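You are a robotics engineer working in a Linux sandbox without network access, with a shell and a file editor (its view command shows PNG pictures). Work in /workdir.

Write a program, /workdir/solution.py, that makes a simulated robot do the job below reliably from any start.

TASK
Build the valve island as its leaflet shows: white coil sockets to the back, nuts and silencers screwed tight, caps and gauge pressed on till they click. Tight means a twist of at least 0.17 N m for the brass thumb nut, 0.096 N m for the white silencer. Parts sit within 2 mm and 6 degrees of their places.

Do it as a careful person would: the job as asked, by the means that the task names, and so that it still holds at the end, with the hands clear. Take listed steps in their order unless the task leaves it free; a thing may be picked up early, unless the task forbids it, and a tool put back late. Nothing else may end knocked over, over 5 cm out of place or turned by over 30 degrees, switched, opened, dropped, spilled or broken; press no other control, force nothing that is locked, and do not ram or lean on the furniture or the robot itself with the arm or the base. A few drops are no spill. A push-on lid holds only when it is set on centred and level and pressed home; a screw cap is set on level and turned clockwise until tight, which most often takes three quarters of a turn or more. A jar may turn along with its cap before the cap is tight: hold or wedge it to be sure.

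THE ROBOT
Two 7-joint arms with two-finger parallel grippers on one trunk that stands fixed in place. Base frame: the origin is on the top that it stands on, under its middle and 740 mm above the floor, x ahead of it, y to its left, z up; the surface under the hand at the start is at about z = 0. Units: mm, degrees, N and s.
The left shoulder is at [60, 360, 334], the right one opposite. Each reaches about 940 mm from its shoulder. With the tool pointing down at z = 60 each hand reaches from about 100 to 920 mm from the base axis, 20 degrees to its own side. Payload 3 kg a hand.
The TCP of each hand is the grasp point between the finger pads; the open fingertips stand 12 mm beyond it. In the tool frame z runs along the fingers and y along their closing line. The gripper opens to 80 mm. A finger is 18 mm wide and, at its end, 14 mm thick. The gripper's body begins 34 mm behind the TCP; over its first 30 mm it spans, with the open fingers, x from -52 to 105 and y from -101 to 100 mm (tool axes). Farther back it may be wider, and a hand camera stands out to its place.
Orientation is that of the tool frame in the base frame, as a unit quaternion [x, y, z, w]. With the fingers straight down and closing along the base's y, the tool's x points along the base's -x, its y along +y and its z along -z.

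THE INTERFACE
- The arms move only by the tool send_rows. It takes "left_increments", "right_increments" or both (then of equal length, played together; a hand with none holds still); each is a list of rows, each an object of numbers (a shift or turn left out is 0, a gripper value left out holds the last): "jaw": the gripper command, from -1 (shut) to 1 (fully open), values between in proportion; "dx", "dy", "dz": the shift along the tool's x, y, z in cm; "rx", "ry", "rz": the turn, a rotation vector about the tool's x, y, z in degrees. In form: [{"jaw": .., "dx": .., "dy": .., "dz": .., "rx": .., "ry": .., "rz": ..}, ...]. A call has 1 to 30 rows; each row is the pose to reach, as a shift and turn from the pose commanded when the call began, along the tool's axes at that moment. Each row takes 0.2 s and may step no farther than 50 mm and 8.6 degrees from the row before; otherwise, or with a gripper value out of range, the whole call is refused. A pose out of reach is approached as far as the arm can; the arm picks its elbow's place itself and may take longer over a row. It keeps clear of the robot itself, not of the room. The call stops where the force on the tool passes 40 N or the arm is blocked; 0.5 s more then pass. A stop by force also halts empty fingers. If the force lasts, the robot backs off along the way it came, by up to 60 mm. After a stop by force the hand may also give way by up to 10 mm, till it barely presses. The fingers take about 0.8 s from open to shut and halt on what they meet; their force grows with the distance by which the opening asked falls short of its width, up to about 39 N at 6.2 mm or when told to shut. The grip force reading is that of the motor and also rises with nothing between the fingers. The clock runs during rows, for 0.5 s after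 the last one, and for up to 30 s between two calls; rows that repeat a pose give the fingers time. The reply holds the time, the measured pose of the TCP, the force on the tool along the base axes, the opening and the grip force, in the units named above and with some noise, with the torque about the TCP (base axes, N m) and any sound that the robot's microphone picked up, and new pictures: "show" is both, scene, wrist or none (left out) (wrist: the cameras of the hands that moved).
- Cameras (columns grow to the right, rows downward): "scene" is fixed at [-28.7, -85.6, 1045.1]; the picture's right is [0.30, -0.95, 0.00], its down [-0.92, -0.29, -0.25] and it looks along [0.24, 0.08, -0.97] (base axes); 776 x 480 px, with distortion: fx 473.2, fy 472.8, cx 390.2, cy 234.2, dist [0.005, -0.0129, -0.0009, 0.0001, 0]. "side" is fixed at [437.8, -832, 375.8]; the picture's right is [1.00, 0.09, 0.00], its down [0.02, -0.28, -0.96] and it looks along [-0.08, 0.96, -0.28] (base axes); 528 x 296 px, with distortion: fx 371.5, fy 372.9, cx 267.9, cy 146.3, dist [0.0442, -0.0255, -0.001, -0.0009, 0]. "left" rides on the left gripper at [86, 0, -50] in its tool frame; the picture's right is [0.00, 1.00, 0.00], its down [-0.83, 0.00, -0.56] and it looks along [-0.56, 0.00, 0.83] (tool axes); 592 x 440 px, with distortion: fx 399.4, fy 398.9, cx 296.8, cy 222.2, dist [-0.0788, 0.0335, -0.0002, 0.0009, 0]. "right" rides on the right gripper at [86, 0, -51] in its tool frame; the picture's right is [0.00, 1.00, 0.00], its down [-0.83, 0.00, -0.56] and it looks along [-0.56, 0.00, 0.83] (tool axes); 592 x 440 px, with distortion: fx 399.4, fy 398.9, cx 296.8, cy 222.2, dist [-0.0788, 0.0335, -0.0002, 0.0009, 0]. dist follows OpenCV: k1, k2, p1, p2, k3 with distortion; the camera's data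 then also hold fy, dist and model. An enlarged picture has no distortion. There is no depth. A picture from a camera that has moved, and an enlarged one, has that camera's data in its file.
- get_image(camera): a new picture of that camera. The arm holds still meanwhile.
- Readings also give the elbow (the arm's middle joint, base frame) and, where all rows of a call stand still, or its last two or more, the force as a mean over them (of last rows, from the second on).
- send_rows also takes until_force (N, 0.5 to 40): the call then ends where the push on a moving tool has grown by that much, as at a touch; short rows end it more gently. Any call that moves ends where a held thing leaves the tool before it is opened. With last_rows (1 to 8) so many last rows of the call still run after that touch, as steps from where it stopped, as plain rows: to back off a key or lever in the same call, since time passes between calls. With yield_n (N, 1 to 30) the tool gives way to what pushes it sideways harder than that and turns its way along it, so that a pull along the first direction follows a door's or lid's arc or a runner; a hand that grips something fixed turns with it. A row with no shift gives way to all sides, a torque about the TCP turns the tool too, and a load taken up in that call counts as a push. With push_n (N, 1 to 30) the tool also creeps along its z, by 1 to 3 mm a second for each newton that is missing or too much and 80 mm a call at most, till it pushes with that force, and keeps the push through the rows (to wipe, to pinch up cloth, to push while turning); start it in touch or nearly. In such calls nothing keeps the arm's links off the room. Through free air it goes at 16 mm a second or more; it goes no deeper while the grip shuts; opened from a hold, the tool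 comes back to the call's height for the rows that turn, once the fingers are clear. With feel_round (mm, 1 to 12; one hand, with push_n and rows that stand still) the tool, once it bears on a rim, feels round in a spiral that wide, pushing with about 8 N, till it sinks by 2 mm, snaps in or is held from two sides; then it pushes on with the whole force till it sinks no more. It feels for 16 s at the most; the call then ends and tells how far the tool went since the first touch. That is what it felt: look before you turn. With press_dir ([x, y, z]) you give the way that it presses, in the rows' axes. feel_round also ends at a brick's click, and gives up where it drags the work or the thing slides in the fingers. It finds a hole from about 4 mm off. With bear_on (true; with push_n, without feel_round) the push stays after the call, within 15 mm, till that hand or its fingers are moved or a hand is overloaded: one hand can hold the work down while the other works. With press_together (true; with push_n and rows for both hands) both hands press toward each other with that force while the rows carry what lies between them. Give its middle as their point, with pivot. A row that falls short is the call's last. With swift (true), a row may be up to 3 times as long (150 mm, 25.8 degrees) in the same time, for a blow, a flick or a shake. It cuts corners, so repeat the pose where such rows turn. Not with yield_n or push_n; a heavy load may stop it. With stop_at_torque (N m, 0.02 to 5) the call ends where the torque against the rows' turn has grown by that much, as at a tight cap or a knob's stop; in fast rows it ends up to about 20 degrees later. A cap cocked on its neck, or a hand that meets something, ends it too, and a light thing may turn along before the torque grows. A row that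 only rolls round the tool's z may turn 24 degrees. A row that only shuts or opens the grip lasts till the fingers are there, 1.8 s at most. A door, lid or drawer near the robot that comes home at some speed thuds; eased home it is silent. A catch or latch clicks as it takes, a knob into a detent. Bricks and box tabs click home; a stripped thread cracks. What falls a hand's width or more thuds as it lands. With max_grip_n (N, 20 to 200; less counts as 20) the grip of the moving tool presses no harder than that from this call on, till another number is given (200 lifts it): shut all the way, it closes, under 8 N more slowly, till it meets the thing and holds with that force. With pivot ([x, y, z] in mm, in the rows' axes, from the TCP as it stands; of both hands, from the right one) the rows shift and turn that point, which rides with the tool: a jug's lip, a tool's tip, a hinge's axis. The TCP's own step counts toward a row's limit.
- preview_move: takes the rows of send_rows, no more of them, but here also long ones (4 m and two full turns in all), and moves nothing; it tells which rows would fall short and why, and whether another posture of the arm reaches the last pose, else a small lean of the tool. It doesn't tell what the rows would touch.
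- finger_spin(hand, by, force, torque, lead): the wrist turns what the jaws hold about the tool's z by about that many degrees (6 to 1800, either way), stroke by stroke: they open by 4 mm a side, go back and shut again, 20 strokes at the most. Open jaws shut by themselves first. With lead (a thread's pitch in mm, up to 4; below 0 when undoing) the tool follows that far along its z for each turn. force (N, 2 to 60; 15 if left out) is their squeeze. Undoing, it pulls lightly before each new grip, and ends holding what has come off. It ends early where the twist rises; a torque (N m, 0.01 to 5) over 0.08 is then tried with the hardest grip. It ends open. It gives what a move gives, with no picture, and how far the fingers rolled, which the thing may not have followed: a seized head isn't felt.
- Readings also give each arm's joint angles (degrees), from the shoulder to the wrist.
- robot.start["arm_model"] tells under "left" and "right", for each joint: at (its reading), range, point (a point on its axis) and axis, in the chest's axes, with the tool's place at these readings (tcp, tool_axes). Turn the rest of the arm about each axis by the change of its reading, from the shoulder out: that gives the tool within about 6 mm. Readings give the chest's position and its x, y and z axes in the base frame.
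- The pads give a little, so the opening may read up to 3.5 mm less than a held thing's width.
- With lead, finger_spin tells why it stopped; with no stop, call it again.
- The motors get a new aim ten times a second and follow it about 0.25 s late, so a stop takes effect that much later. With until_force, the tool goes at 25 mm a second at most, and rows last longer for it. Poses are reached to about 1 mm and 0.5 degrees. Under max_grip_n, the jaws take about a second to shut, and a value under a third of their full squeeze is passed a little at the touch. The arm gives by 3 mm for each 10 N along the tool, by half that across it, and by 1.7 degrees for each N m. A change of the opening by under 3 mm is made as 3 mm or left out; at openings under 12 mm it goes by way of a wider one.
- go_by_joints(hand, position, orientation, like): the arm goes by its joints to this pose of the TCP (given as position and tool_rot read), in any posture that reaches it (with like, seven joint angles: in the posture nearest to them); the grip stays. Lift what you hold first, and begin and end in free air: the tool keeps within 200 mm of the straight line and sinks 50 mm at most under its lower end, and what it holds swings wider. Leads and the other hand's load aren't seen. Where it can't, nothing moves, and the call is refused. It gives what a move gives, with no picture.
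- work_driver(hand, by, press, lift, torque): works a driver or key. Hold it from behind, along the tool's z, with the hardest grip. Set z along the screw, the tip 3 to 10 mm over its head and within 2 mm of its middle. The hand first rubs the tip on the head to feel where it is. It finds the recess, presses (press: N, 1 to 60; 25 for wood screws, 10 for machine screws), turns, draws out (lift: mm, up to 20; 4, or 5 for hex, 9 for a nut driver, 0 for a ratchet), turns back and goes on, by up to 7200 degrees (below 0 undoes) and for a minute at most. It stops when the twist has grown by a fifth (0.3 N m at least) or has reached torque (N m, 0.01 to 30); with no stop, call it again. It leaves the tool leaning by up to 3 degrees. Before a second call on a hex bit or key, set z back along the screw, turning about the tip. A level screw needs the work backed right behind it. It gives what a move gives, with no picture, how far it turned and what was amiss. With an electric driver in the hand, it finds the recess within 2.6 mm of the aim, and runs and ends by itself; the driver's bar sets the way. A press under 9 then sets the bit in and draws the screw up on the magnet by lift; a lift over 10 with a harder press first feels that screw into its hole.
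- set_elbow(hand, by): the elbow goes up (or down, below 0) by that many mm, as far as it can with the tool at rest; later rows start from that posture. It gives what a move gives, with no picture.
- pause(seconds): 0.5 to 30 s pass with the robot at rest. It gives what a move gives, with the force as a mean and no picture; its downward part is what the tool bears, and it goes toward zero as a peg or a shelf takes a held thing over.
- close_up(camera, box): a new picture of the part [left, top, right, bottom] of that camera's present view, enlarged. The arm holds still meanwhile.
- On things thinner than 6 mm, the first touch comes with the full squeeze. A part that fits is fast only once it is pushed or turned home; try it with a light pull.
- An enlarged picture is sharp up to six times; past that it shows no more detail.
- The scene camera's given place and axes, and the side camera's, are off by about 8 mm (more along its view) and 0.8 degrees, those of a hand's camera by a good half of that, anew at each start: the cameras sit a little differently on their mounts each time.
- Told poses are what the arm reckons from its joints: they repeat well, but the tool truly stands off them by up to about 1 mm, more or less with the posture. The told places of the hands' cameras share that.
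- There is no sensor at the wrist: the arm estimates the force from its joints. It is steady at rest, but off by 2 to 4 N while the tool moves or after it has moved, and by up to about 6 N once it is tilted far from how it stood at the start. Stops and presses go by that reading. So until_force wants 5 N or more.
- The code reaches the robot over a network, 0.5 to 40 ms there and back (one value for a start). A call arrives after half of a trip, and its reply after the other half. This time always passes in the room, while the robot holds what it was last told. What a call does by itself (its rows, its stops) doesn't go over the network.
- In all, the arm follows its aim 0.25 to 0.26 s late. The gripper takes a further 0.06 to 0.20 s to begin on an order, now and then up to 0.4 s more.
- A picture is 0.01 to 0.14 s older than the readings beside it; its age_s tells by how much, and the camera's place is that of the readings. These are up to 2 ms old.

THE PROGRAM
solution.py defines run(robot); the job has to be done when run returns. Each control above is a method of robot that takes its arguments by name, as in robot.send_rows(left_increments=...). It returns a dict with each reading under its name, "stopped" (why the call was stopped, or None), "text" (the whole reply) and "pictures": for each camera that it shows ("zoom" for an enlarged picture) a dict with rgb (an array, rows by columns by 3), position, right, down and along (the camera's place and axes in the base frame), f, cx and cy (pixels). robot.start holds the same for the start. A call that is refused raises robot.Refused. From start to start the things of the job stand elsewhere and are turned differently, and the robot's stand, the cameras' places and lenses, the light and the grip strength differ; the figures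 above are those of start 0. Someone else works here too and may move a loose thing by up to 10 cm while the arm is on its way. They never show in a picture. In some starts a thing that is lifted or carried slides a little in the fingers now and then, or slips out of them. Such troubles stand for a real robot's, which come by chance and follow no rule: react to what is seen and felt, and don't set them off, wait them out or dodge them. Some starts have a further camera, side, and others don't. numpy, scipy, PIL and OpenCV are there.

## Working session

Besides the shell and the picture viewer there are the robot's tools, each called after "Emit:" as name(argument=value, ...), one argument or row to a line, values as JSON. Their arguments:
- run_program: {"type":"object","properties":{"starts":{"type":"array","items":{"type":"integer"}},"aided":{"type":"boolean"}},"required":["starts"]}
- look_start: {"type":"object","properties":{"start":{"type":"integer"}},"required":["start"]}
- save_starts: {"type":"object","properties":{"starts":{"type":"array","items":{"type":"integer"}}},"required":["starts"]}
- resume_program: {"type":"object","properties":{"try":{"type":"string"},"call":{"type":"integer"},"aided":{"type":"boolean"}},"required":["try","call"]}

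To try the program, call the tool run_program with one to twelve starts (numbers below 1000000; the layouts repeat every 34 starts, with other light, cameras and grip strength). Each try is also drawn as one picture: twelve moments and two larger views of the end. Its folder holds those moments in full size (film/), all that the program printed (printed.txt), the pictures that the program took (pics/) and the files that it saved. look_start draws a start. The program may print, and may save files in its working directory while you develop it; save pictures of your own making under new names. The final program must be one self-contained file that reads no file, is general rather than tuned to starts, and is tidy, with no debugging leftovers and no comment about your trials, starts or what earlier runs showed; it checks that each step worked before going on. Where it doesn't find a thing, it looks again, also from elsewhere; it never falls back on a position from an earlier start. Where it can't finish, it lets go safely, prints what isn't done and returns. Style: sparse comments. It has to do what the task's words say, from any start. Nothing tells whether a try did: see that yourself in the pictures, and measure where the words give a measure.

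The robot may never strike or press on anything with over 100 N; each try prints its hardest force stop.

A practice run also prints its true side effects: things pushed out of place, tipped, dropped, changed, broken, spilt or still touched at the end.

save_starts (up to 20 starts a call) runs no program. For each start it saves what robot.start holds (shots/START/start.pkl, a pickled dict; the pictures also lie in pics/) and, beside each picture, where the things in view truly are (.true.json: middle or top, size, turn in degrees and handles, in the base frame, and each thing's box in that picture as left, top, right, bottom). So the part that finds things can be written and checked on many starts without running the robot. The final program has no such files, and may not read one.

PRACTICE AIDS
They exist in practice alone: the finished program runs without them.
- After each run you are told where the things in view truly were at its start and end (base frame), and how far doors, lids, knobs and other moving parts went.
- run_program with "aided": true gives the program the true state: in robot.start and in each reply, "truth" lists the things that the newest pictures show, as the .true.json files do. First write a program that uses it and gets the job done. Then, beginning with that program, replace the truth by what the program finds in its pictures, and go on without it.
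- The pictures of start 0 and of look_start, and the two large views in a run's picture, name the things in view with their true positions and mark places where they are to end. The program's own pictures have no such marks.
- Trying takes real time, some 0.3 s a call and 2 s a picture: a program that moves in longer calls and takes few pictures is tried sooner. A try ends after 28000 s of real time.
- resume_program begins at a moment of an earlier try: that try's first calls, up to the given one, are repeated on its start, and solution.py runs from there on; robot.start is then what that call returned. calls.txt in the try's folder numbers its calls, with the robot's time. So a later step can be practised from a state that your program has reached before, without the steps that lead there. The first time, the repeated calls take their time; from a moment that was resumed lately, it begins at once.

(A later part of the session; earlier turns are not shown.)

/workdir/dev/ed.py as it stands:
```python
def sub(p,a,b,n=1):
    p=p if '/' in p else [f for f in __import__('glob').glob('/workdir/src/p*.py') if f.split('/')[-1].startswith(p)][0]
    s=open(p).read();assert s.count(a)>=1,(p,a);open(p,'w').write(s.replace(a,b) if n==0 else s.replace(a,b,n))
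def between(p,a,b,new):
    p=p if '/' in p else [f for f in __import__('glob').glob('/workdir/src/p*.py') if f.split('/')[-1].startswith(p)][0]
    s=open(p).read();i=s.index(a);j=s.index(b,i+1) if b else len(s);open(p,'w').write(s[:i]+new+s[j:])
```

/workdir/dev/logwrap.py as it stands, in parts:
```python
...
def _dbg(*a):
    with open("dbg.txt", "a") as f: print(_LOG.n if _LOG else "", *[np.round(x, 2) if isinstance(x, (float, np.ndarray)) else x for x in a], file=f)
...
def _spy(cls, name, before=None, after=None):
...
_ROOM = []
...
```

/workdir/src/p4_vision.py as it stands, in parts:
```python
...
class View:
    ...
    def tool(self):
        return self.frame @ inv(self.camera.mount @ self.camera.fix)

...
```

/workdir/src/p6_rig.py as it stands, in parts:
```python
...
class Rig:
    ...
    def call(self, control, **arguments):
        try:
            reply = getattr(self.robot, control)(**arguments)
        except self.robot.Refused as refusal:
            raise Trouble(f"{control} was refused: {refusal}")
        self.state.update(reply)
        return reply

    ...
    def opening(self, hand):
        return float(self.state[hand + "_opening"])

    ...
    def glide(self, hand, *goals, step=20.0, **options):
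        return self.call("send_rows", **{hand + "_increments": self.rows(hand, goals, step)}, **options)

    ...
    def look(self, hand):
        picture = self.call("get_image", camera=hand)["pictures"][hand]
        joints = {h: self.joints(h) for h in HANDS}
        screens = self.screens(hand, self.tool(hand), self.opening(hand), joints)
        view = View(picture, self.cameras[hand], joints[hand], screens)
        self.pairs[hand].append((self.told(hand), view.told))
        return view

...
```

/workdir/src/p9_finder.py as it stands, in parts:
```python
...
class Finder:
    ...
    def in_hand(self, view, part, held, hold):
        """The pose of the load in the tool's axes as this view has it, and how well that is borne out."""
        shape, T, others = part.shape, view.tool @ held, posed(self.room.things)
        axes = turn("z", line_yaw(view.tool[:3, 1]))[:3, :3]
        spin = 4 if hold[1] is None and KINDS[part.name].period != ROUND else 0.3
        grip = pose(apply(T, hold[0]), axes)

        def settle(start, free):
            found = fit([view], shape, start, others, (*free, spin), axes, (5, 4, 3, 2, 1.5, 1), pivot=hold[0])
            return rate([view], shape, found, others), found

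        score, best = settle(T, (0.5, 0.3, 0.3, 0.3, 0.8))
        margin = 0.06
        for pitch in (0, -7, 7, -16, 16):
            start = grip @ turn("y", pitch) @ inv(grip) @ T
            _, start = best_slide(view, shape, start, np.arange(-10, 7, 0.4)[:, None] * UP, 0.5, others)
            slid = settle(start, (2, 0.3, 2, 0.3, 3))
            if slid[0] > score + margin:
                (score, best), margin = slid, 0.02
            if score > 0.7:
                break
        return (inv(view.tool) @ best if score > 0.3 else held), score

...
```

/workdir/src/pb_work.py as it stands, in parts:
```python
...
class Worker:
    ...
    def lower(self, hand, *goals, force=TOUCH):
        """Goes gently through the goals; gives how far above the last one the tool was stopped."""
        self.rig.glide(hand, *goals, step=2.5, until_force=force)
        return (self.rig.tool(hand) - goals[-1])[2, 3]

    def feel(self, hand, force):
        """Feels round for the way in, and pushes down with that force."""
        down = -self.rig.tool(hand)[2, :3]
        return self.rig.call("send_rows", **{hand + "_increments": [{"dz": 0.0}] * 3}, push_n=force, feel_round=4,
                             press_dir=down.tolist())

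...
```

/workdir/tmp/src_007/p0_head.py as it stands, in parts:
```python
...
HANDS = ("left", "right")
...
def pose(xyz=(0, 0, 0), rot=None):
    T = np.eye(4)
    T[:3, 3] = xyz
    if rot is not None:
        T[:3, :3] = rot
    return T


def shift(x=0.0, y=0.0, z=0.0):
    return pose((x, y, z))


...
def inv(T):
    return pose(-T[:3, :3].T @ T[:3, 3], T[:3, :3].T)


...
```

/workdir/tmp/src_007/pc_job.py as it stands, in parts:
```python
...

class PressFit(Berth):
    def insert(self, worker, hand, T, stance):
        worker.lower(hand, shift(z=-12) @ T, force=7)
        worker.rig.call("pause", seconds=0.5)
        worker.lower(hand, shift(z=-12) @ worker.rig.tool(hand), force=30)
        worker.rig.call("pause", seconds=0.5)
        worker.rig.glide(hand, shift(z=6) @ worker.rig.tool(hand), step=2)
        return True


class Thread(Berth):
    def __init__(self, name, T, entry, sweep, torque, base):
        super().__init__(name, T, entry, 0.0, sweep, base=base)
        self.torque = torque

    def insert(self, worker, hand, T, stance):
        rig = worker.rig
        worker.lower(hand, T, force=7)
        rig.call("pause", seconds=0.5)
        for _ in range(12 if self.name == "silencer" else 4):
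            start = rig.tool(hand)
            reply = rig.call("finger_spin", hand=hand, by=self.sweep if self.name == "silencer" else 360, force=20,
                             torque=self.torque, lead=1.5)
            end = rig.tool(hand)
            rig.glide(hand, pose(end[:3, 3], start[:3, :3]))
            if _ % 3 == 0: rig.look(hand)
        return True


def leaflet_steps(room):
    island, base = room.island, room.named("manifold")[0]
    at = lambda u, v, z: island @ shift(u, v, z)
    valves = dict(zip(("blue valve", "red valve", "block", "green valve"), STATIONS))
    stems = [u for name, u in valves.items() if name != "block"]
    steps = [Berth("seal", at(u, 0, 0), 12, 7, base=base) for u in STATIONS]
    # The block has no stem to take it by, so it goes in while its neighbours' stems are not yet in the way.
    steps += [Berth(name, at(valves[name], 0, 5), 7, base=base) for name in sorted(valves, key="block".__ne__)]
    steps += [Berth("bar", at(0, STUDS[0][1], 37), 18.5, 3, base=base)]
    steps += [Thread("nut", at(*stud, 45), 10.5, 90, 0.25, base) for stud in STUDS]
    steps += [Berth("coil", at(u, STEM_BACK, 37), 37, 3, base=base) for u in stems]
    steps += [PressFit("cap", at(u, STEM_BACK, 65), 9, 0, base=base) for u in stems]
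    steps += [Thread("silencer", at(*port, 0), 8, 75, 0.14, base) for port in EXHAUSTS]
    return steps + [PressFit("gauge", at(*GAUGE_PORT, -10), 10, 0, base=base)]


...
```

```bash
cd /workdir; cat src/p3_parts.py; cat dev/mock.py dev/t6.py dev/logwrap.py
```

```text
# ---------------------------------------------------------------- the kit

TONES = [None, "hole", "black", "white", "orange", "red", "green", "blue", "brass", "yellow"]

# The island's frame has x to the right, y to the back and its origin on the manifold's top.
STATIONS = (-51.0, -17.0, 17.0, 51.0)
STUDS = ((-88.0, -15.0), (88.0, -15.0))
EXHAUSTS = ((128.0, -23.0), (128.0, 23.0))
GAUGE_PORT = (-128.0, 0.0)
PORTS = [(u, v) for u in STATIONS for v in (-9.0, 0.0, 9.0)]
DECK, RAILS, STEM_BACK = 28.0, 14.0, 13.0
IN_HOLDER = {"silencer": shift(), "gauge": shift(z=-10)}


def through(diameter, height, at=(0, 0)):
    return [hole(diameter, height, at), hole(diameter, 0, at, -1)]


def valve(colour):
    return Shape([prism(oblong(22, 52), 0, 32, colour), rod(9, 32, 69, at=(0, STEM_BACK), tip=1.5)])


SHAPES = {
    "manifold": Shape([prism(oblong(300, 80, 1.5), -DECK, 0)]
                      + [rod(4, 0, 12, at=(u, v), tip=1.2) for u in STATIONS for v in (-19, 19)]
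                      + [rod(6, 0, 55.5, at=p, tip=1) for p in STUDS],
                      [hole(6, 0, p) for p in PORTS] + [hole(10.4, 0, p) for p in EXHAUSTS]
                      + [hole(8.4, 0, GAUGE_PORT)], 4.0),
    "holder": Shape([prism(oblong(171, 40, 1.5), 0, 15)], [hole(9.6, 15, (x, 0)) for x in (-60.3, 0, 60.3)], 4.0),
    "fittings": Shape([prism(oblong(120, 12), -22, -6, at=(0, -46))]
                      + [prism(oblong(20, 116), -DECK, -21, at=(u, 0)) for u in (-110, 110)], (), 3.0),
    "rack": Shape([prism(oblong(208, 126), 0, 5, at=(0, 27)), prism(oblong(186, 30), 5, 13)], (), 4.0),
    "leaflet": Shape([Solid([(oblong(420, 195) + (0, 97.5), 0), (oblong(420, 4) + (0, 150.5), 257)])], (), 8.0),
    "finger": Shape([prism(oblong(18, 16), -8, 11, at=(0, 7)),
                     Solid([(oblong(18, 16) + (0, 7), -8), (oblong(22, 29) + (0, 14), -34)])]),
    "seal": Shape([prism(oblong(22, 52, 2), 0, 5, "orange")],
                  [h for v in (-19, -9, 0, 9, 19) for h in through(4.8 if abs(v) > 9 else 5.7, 5, (0, v))]),
    "blue valve": valve("blue"),
    "red valve": valve("red"),
    "green valve": valve("green"),
    "block": Shape([prism(oblong(22, 52), 0, 32, "black")], [hole(4.8, 0, (0, v), -1) for v in (-19, 19)]),
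    "bar": Shape([prism(oblong(198, 16, 2), 0, 8)], through(7, 8, (-88, 0)) + through(7, 8, (88, 0)), 3.0),
    "nut": Shape([rod(14, 0, 5, "brass"), rod(24.5, 5, 15, "brass")], through(6.2, 15)),
    "coil": Shape([prism(oblong(22, 24, 2), 0, 28, "black"), prism(oblong(16, 9, 1), 7, 23, "white", (0, 16.5))],
                  through(9.6, 28)),
    "cap": Shape([rod(18, 0, 14, "yellow", tip=1.5)], [hole(9, 0, facing=-1)]),
    "silencer": Shape([rod(10, -8, 0, "brass", foot=1.5), prism(ring(20.8, 6), 0, 7, "brass"),
                       rod(18, 7, 32, "white", tip=1.5)]),
    "gauge": Shape([rod(8, 0, 17, "brass"), rod(40, 17, 36, "black", foot=1, tip=1),
                    rod(35.5, 36, 36.4, "white")], faint="black"),
}

FLIP = turn("y", 180)
SIDES = [turn("y", 90), turn("y", -90)]
ENDS = [turn("x", 90), turn("x", -90)]
ROUND = 1


class Kind:
    """What the parts of one name have in common: how many there are, the tones and patch sizes that give
    them away, the turn about their axis after which they are the same, and the ways they can have fallen."""

    def __init__(self, count, patches, period, fallen):
        self.count, self.patches, self.period, self.fallen = count, patches, period, fallen


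KINDS = {
    "seal": Kind(4, {"orange": 26}, 180, []),
    "bar": Kind(1, {}, 180, []),
    "holder": Kind(1, {}, 180, []),
    "blue valve": Kind(1, {"blue": 30}, 360, SIDES + ENDS),
    "red valve": Kind(1, {"red": 30}, 360, SIDES + ENDS),
    "green valve": Kind(1, {"green": 30}, 360, SIDES + ENDS),
    "cap": Kind(3, {"yellow": 18}, ROUND, [FLIP, turn("y", 90)]),
    "nut": Kind(2, {"brass": 24}, ROUND, [FLIP, turn("y", 90)]),
    "silencer": Kind(2, {"brass": 10, "white": 18}, ROUND, [turn("y", 90) @ turn("z", 30), FLIP]),
    "gauge": Kind(1, {"white": 34, "black": 30}, ROUND, [FLIP, turn("y", 90), turn("y", 45)]),
    "coil": Kind(3, {"black": 20}, 360, [FLIP] + SIDES + ENDS[:1]),
    "block": Kind(1, {"black": 28}, 180, [FLIP, SIDES[0], ENDS[0]]),
}


class Thing:
    def __init__(self, name, T, score=1.0, shape=None):
        self.name, self.T, self.score = name, T, score
        self.shape = shape or SHAPES[name]
        self.fitted = False

    @property
    def centre(self):
        return apply(self.T, self.shape.middle)

    @property
    def loose(self):
        return self.name in KINDS and not self.fitted


def posed(things):
    return [(t.shape, t.T) for t in things]


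def resting(shape, T, level):
    """T, raised or lowered until the shape just touches that level."""
    return shift(z=level - apply(T, shape.corners)[:, 2].min()) @ T
"""Kinematic stand-in for the robot with a flat-shaded renderer, for catching logic errors offline."""
from lib import *
RGB={None:(150,150,140),'black':(40,40,37),'white':(190,188,175),'orange':(184,103,47),'red':(136,48,40),'green':(49,106,69),'blue':(50,80,127),'brass':(135,100,45),'yellow':(169,137,32)}
ALIAS={'orange seal plate':'seal','black blanking block':'block','clamp bar':'bar','solenoid coil':'coil','brass thumb nut':'nut','yellow coil cap':'cap'}
def truth_pose(t):
    n=ALIAS.get(t['name'],t['name']);R=turn('z',t['yaw'])
    return n,shift(*t['centre'])@R@shift(*-SHAPES[n].middle)
def faces(solid):
    if not hasattr(solid,'F'):
        solid.F=[]
        for p in solid.planes:
            c=solid.corners[abs(solid.corners@p[:3]+p[3])<2e-3];c=np.unique(c.round(4),axis=0)
            if len(c)<3: continue
            a=unit(c[0]-c.mean(0));b=np.cross(p[:3],a);d=c-c.mean(0);solid.F.append((c[np.argsort(np.arctan2(d@b,d@a))],p[:3]))
    return solid.F
def render(view,items,island,rng):
    K=2;H,W=view.height*K,view.width*K
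    if not hasattr(view.camera,'rays'):
        g=np.stack(np.meshgrid((np.arange(W)+.5)/K-.5,(np.arange(H)+.5)/K-.5),-1).reshape(-1,1,2)
        xy=cv2.undistortPoints((g-view.centre)/view.focal,np.eye(3),view.dist).reshape(H,W,2);view.camera.rays=np.dstack([xy,np.ones((H,W))]).astype(np.float32)
    F=view.frame;r=view.camera.rays@F[:3,:3].T.astype(np.float32);eye=F[:3,3]
    z=np.where(r[...,2]<-1e-3,-eye[2]/np.minimum(r[...,2],-1e-3),1e4).astype(np.float32)
    B=inv(island);p=(r*z[...,None]+eye.astype(np.float32))@B[:2,:3].T.astype(np.float32)+B[:2,3].astype(np.float32)
    im=np.empty((H,W,3),np.float32);im[:]=(150,145,125)
    im[(abs(p[...,0])<405)&(p[...,1]>-115)&(p[...,1]<420)]=(78,86,88);im[(p[...,0]>425)&(p[...,1]>-115)&(p[...,1]<420)]=(90,100,68)
    def poly(X,n,col,bias=0):
        if (apply(inv(F),X)[:,2]<8).any() or n@(eye-X[0])<=0: return
        X=np.vstack([np.linspace(a,b,int(np.linalg.norm(b-a)/15)+1,endpoint=False) for a,b in zip(X,np.roll(X,-1,0))])
        uv=(view.project(X)+.5)*K-.5;lo=np.maximum(np.floor(uv.min(0)),0).astype(int);hi=np.minimum(np.ceil(uv.max(0))+1,(W,H)).astype(int)
        if (hi<=lo).any(): return
        m=np.zeros((hi[1]-lo[1],hi[0]-lo[0]),np.uint8);cv2.fillPoly(m,[((uv-lo)*16).round().astype(np.int32)],1,shift=4)
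        S=np.s_[lo[1]:hi[1],lo[0]:hi[0]];d=(n@(X[0]-eye))/np.minimum(r[S]@n.astype(np.float32),-1e-4)-bias
        m=(m>0)&(d<z[S]);z[S][m]=d[m];im[S][m]=col
    for name,shape,T in items:
        c=apply(T,shape.middle)
        if shape.radius<60 and not view.inside(view.project(c),-150): continue
        for s in shape.solids:
            col=np.array(RGB[s.colour]if name not in('leaflet','finger','rack') else {'leaflet':(200,198,185),'finger':(45,42,40),'rack':(120,120,110)}[name],float)
            for c,n in faces(s):
                n=T[:3,:3]@n;poly(apply(T,c),n,col*(.72+.28*n[2]+.12*n[1]+.06*n[0]))
        h=shape.edges[shape.edge_tones==1]
        for k in range(0,len(h)-15,16): poly(apply(T,h[k:k+16,0]),T[:3,:3]@h[k,2],(14,14,14),.6)
    im=cv2.GaussianBlur(cv2.resize(im,(view.width,view.height),interpolation=cv2.INTER_AREA),(0,0),.7)
    return np.clip(im+rng.normal(0,1.5,im.shape),0,255).astype(np.uint8)
class Mock:
    class Refused(Exception): pass
    def __init__(s,n,extra=None):
        s.start=start(n);s.A=arms(n);s.rng=np.random.default_rng(n);s.t=0;s.n=0;s.pics=0
        s.q={h:np.array(s.start[h+'_joint angles']) for h in HANDS};s.T={h:s.A[h].tools(s.q[h])[0] for h in HANDS};s.op=dict.fromkeys(HANDS,80.);s.held=dict.fromkeys(HANDS)
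        M=pickle.load(open('/workdir/tmp/Ms.pkl','rb'))[n] if n!=4 else shift(290,420,0)
        s.M=shift(*M[:2,3],28)@turn('z',-90);s.things=[Thing('manifold',s.M),Thing('fittings',s.M),Thing('leaflet',s.M@shift(0,215,-28)),Thing('leaflet',s.M@shift(691,213,-28))]
        s.things+=[Thing(*truth_pose(t)) for t in things(n)]
        S=[t for t in s.things if t.name=='seal'];s.things.append(Thing('rack',shift(*np.mean([t.T[:2,3] for t in S],0),0)@turn('z',yaw_of(S[0].T))))
        def free(name,R,box):
            for i in range(999):
                t=Thing(name,s.M@shift(s.rng.uniform(*box[:2]),s.rng.uniform(*box[2:]),-28)@turn('z',s.rng.uniform(-30,30) if name=='holder' else s.rng.uniform(0,360))@R);t.T=resting(t.shape,t.T,0)
                if t.T[0,3]>110 and all(o.shape.depth(apply(inv(o.T)@t.T,t.shape.cloud)).min()>4 for o in s.things): s.things.append(t);return t
        H=free('holder',np.eye(4),(200,300,60,190));free('gauge',np.eye(4),(250,400,-100,280))
        for i in range(3-sum(t.name=='cap' for t in s.things)): free('cap',np.eye(4),(0,400,-150,200))
        free('silencer',KINDS['silencer'].fallen[0],(-100,250,-150,190))
        if n%2: free('silencer',KINDS['silencer'].fallen[0],(-100,250,-150,190))
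        else: s.things.append(Thing('silencer',H.T@shift(z=15)))
        s.cam={}
        for h in HANDS:
            v=View(s.start['pictures'][h],Camera());v.camera.fix=twist(s.rng.normal(0,1,6)*(4,4,4,.4,.4,.4))
            T=pose(s.start[h+'_position'],Rotation.from_quat(s.start[h+'_tool_rot']).as_matrix());s.cam[h]=(v,inv(T)@v.told)
        s.hits=[]
    def reply(s,dt=0,stopped=None,**k):
        s.t+=dt;s.n+=1;r=dict(time_s=s.t,stopped=stopped,text='',pictures={},**k)
        for h in HANDS:
            r.update({h+'_position':s.T[h][:3,3].tolist(),h+'_tool_rot':Rotation.from_matrix(s.T[h][:3,:3]).as_quat().tolist(),h+'_joint angles':s.q[h].tolist(),h+'_opening':s.op[h],h+'_gripper_force':40. if s.held[h] else 0.,h+'_wrist_force':[0,0,0],h+'_wrist_torque':[0,0,0]})
        return r
    def put(s,h,T,like):
        q=s.A[h].postures(T,1.,.2)
        if not len(q): return False
        s.q[h]=q[np.argmin(np.linalg.norm(q-like,axis=1))];s.T[h]=T
        if s.held[h]: s.held[h][0].T=T@s.held[h][1]
        return True
    def go_by_joints(s,hand,position,orientation,like):
        q=s.q[hand]
        if not s.put(hand,pose(position,Rotation.from_quat(orientation).as_matrix()),np.array(like)): raise s.Refused('no posture')
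        return s.reply(.8+abs(q-s.q[hand]).max()/50)
    def preview_move(s,**k): return {'text':''}
    def get_image(s,camera):
        v,m=s.cam[camera];v.told=s.T[camera]@m;v.locate();s.pics+=1
        items=[(t.name,t.shape,t.T) for t in s.things]+[('finger',SHAPES['finger'],s.T[camera]@turn('z',a)@shift(y=s.op[camera]/2+1)) for a in(0,180)]
        p=dict(s.start['pictures'][camera]);p.update(rgb=render(v,items,s.M,s.rng),position=v.told[:3,3],right=v.told[:3,0],down=v.told[:3,1],along=v.told[:3,2])
        r=s.reply();r['pictures']={camera:p};return r
    def pause(s,seconds): return s.reply(seconds)
    def hit(s,h,what):
        T=s.T[h];B=np.vstack([finger_boxes(s.op[h]+1.5),BODY])
        for t in s.things:
            if s.held[h] and t is s.held[h][0]: continue
            if np.linalg.norm(t.centre-T[:3,3])>t.shape.radius+300: continue
            p=apply(inv(T)@t.T,t.shape.cloud)
            for i,b in enumerate(B):
                if (np.maximum(b[::2]-p,p-b[1::2]).max(1)<-.5).any(): s.hits.append((s.n,what,t.name,i));return
    def grip(s,h,w):
        T=s.T[h]
        if s.held[h] and w>s.op[h]:
            t=s.held[h][0];s.held[h]=None
            if tilt_of(t.T)<6:
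                lv=[z for z in (0,15,28,33,65,73,93) if -13<t.T[2,3]-z<8]
                t.T=shift(*t.T[:2,3],min(lv,key=lambda z:abs(t.T[2,3]-z-(5 if t.name=='seal' else 1))) if lv else t.T[2,3])@turn('z',yaw_of(t.T))
            else: t.T=resting(t.shape,t.T,0)
        elif not s.held[h] and w<s.op[h]:
            for t in s.things:
                if t.name not in KINDS: continue
                p=apply(inv(T)@t.T,t.shape.cloud);p=p[(abs(p[:,0])<9)&(p[:,2]<12)&(p[:,2]>-8)&(abs(p[:,1])<s.op[h]/2+1)]
                if len(p) and np.ptp(p[:,1])>w:
                    s.held[h]=(t,shift(y=-(p[:,1].max()+p[:,1].min())/2)@inv(T)@t.T);w=np.ptp(p[:,1])-.8;break
        s.op[h]=w
    def send_rows(s,left_increments=None,right_increments=None,**k):
        h,rows=('left',left_increments) if left_increments else ('right',right_increments);T0=s.T[h];assert len(rows)<=30
        last=np.zeros(6)
        for i,r in enumerate(rows):
            v=np.array([r.get(x,0) for x in ROW_KEYS])*(10,10,10,1,1,1);d=untwist(inv(twist(last))@twist(v));last=v
            if np.linalg.norm(d[:3])>50 or np.linalg.norm(d[3:])>(24.01 if np.linalg.norm(d[:5])<1e-6 else 8.6): raise s.Refused('row too long')
            if (i%5==4 or i==len(rows)-1) and v.any():
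                if not s.put(h,T0@twist(v),s.q[h]): s.hits.append((s.n,'short'))
            if 'jaw' in r: s.grip(h,40*(r['jaw']+1))
        s.hit(h,'rows');return s.reply(.2*len(rows)+.5)
    def finger_spin(s,hand,by,**k):
        if s.held[hand]: s.grip(hand,s.op[hand]+8)
        r=s.reply(3);r['text']='tight';return r
"""Whole program on the mock."""
from mock import *
os.makedirs('/workdir/tmp/m',exist_ok=True)
exec(compile(open('/workdir/dev/logwrap.py').read(),'logwrap','exec'))
for n in eval(sys.argv[1]):
    d=f'/workdir/tmp/m/{n}';os.makedirs(d,exist_ok=True);os.chdir(d);os.system('rm -f dbg.txt states.pkl')
    m=Mock(n);run(m);print(n,'calls',m.n,'pics',m.pics,'t',round(m.t),'hits',m.hits[:8],flush=True)


import pickle as _pickle, time as _time, traceback as _tb
_LOG = None
def _dbg(*a):
    with open("dbg.txt", "a") as f: print(_LOG.n if _LOG else "", *[np.round(x, 2) if isinstance(x, (float, np.ndarray)) else x for x in a], file=f)
class _Log:
    def __init__(s, robot):
        s.r, s.Refused, s.start, s.n = robot, robot.Refused, robot.start, 0
        s.f = open("calls.pkl", "wb"); s.put("start", {}, robot.start, 0)
    def put(s, name, args, reply, dt):
        reply = dict(reply)
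        if "pictures" in reply: reply["pictures"] = {c: {k: v for k, v in p.items() if k != "rgb"} for c, p in reply["pictures"].items()}
        _pickle.dump((name, args, reply, dt), s.f); s.f.flush()
    def __getattr__(s, name):
        def f(**k):
            t = _time.time(); s.n += 1
            try: r = getattr(s.r, name)(**k)
            except s.Refused as e:
                s.put(name, k, {"refused": str(e)}, _time.time() - t); raise
            s.put(name, k, r, _time.time() - t); return r
        return f
def _state(room):
    rig = room.rig
    th = lambda t: (t.name, t.T, t.score, t.fitted, [s.corners for s in t.shape.solids] if t.name == "strangers" else None)
    return dict(n=_LOG.n, island=room.island, things=[th(t) for t in room.things], loads={h: l and (th(l[0]), l[1]) for h, l in room.loads.items()},
                cams={h: (c.fix, c.mat, c.arm.errors, c.mount, c.offset) for h, c in rig.cameras.items()})
def _spy(cls, name, before=None, after=None):
    f = getattr(cls, name, None)
    if f is None: return
    def g(s, *a, **k):
        x = before(s, *a, **k) if before else None
        r = f(s, *a, **k)
        if after: after(s, r, x, *a, **k)
        return r
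    setattr(cls, name, g)
def _save(room, tag):
    with open("states.pkl", "ab") as f: _pickle.dump({**_state(room), "tag": tag}, f)
def _look(s, hand): _save(_ROOM[0], "look")
_ROOM = []
_spy(Room, "__init__", None, lambda s, r, x, rig: _ROOM.append(s))
_spy(Rig, "look", lambda s, hand: _ROOM[-1].island is not None and _save(_ROOM[-1], "look"))
_spy(Worker, "fit_part", lambda s, b: (_save(s.room, "step"), _dbg("STEP", b.name, "t", s.rig.state["time_s"])))
_spy(Worker, "move", lambda s, p: _dbg(" plan", p.hand, "at", p.part.centre.round(), "tilt", round(tilt_of(p.part.T)), "slant", round(tilt_of(p.pick.T @ DOWN)), round(tilt_of(p.place.T @ DOWN)), "w", p.hold[2], p.pick.opening, "lift", p.pick.lift, p.place.lift, "cost", p.cost, "to", p.berth.base.name if p.berth.base else p.berth.T[:3, 3].round()))
_spy(Finder, "confirm", lambda s, v, p: p.T, lambda s, r, x, v, p: _dbg("  confirm", untwist(inv(x) @ p.T)[[0, 1, 5]], p.score))
_spy(Finder, "in_hand", None, lambda s, r, _, v, p, x, hold: _dbg("  in_hand", np.r_[apply(r[0], hold[0]) - apply(x, hold[0]), untwist(r[0] @ inv(x))[3:]], r[1], "op", [s.rig.opening(h) for h in HANDS]))
def _extra(s, r, x, control, **k):
    more = {a: b for a, b in r.items() if not a.startswith(("left_", "right_", "chest")) and a not in ("text", "pictures", "time_s") and b is not None}
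    if more and control != "preview_move": _dbg("   >", control, more)
_spy(Rig, "call", None, _extra)
_spy(Finder, "drift", None, lambda s, r, x, v, b, *a: _dbg("  drift", untwist(inv(b.T) @ r @ b.T)))
_spy(Finder, "search", lambda s, *a, **k: _dbg(" search", *a), lambda s, r, x, *a, **k: _dbg(" found", *((r.centre.round(), round(tilt_of(r.T)), r.score) if r else [None])))
_spy(Worker, "verify", None, lambda s, r, x, *a: _dbg("  verify", *(r if isinstance(r, tuple) else [r])))
_spy(Worker, "lower", None, lambda s, r, x, *a, **k: s.rig.state["stopped"] and _dbg("  stop", r))
_spy(Trouble, "__init__", lambda s, *a: _dbg("  TROUBLE", *a))
_run = run
def run(robot):
    global _LOG
    t, c = _time.time(), _time.process_time()
    _LOG = _Log(robot)
    try: _run(_LOG)
    except Exception: print(_tb.format_exc()[-900:])
    print("wall", round(_time.time() - t), "cpu", round(_time.process_time() - c))
```

```bash
cd /workdir; python3 - <<'E'
import sys; sys.path.insert(0,'dev')
from ed import *
sub('p9',"slid = settle(start, (2, 0.3, 2, 0.3, 3))","slid = settle(start, (2, 0.3, 2, 1.5, 3), max(spin, 1.5))")
sub('p9',"def settle(start, free):","def settle(start, free, spin):")
sub('p9',"score, best = settle(T, (0.5, 0.3, 0.3, 0.3, 0.8))","score, best = settle(T, (0.5, 0.3, 0.3, 0.3, 0.8), spin)")
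between('pc',"class PressFit(Berth):","def leaflet_steps(room):",'''class PressFit(Berth):
    def insert(self, worker, hand, T, stance):
        rig = worker.rig
        worker.lower(hand, shift(z=-12) @ T, force=6)
        rig.call("pause", seconds=0.5)
        worker.lower(hand, shift(z=-12) @ rig.tool(hand), force=20)
        rig.call("pause", seconds=0.5)
        rig.look(hand)
        worker.feel(hand, 30)
        rig.call("pause", seconds=0.5)
        rig.glide(hand, shift(z=10) @ rig.tool(hand), step=1, until_force=30)
        rig.call("pause", seconds=0.5)
        return True


class Thread(Berth):
    def __init__(self, name, T, entry, sweep, torque, base):
        super().__init__(name, T, entry, 0.0, sweep, base=base)
        self.torque = torque

    def insert(self, worker, hand, T, stance):
        rig = worker.rig
        worker.lower(hand, T, force=6)
        rig.call("pause", seconds=0.5)
        stops = 0
        for k in range(40 if self.name == "silencer" else 12):
            start = rig.tool(hand)
            reply = rig.call("finger_spin", hand=hand, by=self.sweep if self.name == "silencer" else 360, force=20,
                             torque=self.torque, lead=1.0)
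            end = rig.tool(hand)
            rig.glide(hand, pose(end[:3, 3], start[:3, :3]))
            stops += bool(reply["stopped"]) or "tight" in reply["text"] or end[2, 3] < T[2, 3] - 3
            if stops > 1:
                break
        return True


''')
sub('pc','90, 0.25, base','90, 0.24, base'); sub('pc','75, 0.14, base','75, 0.135, base')
E
cat >> dev/logwrap.py <<'E'
def _mech(s, r, x, control, **k):
    if control in ("finger_spin", "pause") or "push_n" in k or k.get("until_force", 0) > 10:
        h = k.get("hand") or min(HANDS, key=lambda h: s.tool(h)[2, 3])
        isl = _ROOM[-1].island
        _dbg("   #", control, "z", (inv(isl) @ s.tool(h))[:3, 3], "F", s.state[h + "_wrist_force"], "op", s.opening(h), "|", " / ".join(l for l in r["text"].split("\n") if not l.startswith(("left_", "right_", "chest", "time_s")))[:400])
_spy(Rig, "call", None, _mech)
E
cat > dev/exp1.py <<'E'

_steps = leaflet_steps
def leaflet_steps(room):
    s = _steps(room)
    if int(abs(room.rig.robot.start["left_position"][0]) * 10) % 2: s = s[-3:][::-1] + s[:-3]
    return s
E
python3 - <<'E'
import pickle
for n in (1,2,4,6,17,18,20,21,22,27,29,30,31,32,33):
    s=pickle.load(open(f'/workdir/shots/{n}/start.pkl','rb')); print(n,int(abs(s['left_position'][0])*10)%2,end='; ')
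E
cat dev/ed.py; cd dev; timeout 500 python3 -u t6.py "[2]"; tail -30 ../tmp/m/2/dbg.txt | cut -c1-150
```

```text
1 1; 2 0; 4 1; 6 1; 17 1; 18 1; 20 0; 21 1; 22 1; 27 0; 29 1; 30 1; 31 0; 32 0; 33 0; def sub(p,a,b,n=1):
    p=p if '/' in p else [f for f in __import__('glob').glob('/workdir/src/p*.py') if f.split('/')[-1].startswith(p)][0]
    s=open(p).read();assert s.count(a)>=1,(p,a);open(p,'w').write(s.replace(a,b) if n==0 else s.replace(a,b,n))
def between(p,a,b,new):
    p=p if '/' in p else [f for f in __import__('glob').glob('/workdir/src/p*.py') if f.split('/')[-1].startswith(p)][0]
    s=open(p).read();i=s.index(a);j=s.index(b,i+1) if b else len(s);open(p,'w').write(s[:i]+new+s[j:])
Not done: block, blue valve, red valve, green valve, bar, nut, nut, coil, coil, coil, cap, cap, cap, silencer, silencer, gauge
wall 81 cpu 81
2 calls 244 pics 55 t 324 hits []
107  plan right at [396. 344.  17.] tilt 0 slant 10 10 w 52 66 lift 0.0 5.0 cost 8.77 to manifold
117   confirm [0.38 0.11 0.11] 0.91
125   in_hand [ 0.12  0.04 -0.28 -0.   -0.33  0.02] 0.94 op [80.0, 51.20602335228044]
125   drift [-0.04 -0.04 -0.17 -0.   -0.01 -0.02]
130   drift [ 0.02 -0.04 -0.05  0.   -0.01  0.  ]
130   verify [-0.37  0.01  0.23 -0.14 -0.06 -0.39] 0.97
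131 STEP seal t 166.98
131  plan left at [399. 500.  17.] tilt 0 slant 20 20 w 52 66 lift 0.0 6.0 cost 16.07 to manifold
139   confirm [0.12 0.15 0.21] 0.95
148   in_hand [ 0.17  0.01 -0.11 -0.03 -0.03  0.03] 0.96 op [51.20478404934207, 66.0]
148   drift [ 0.03 -0.07 -0.21 -0.01 -0.01 -0.05]
153   drift [ 0.07 -0.01 -0.12 -0.    0.    0.  ]
153   verify [-0.11 -0.07  0.3   0.31 -0.21  0.05] 0.8
154 STEP seal t 196.18
154  plan left at [398. 448.  17.] tilt 0 slant 10 10 w 52 66 lift 0.0 4.0 cost 15.17 to manifold
159   confirm [-0.16 -0.02  0.04] 0.94
168   in_hand [ 0.15  0.01 -0.13 -0.01 -0.28 -0.04] 0.97 op [51.201096631407665, 66.0]
168   drift [ 0.08 -0.03 -0.29  0.01  0.01 -0.01]
173   drift [ 0.1  -0.   -0.17  0.    0.01  0.01]
173   verify [ 0.12  0.02  0.12 -0.11  0.16  0.05] 0.95
174 STEP seal t 220.72
174  plan right at [397. 396.  17.] tilt 0 slant 10 10 w 52 66 lift 0.0 5.0 cost 14.23 to manifold
184   confirm [ 0.61 -0.1  -0.11] 0.92
193   in_hand [ 0.13  0.05 -0.29  0.04 -0.3  -0.03] 0.95 op [66.0, 51.2540659925761]
193   drift [ 0.1   0.05 -0.14  0.01  0.01  0.  ]
198   drift [ 0.07  0.03  0.05 -0.    0.   -0.02]
198   verify [-0.26 -0.02 -0.01 -0.09 -0.23  0.05] 0.95
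199 STEP block t 254.78
199  search block
250  found None
```

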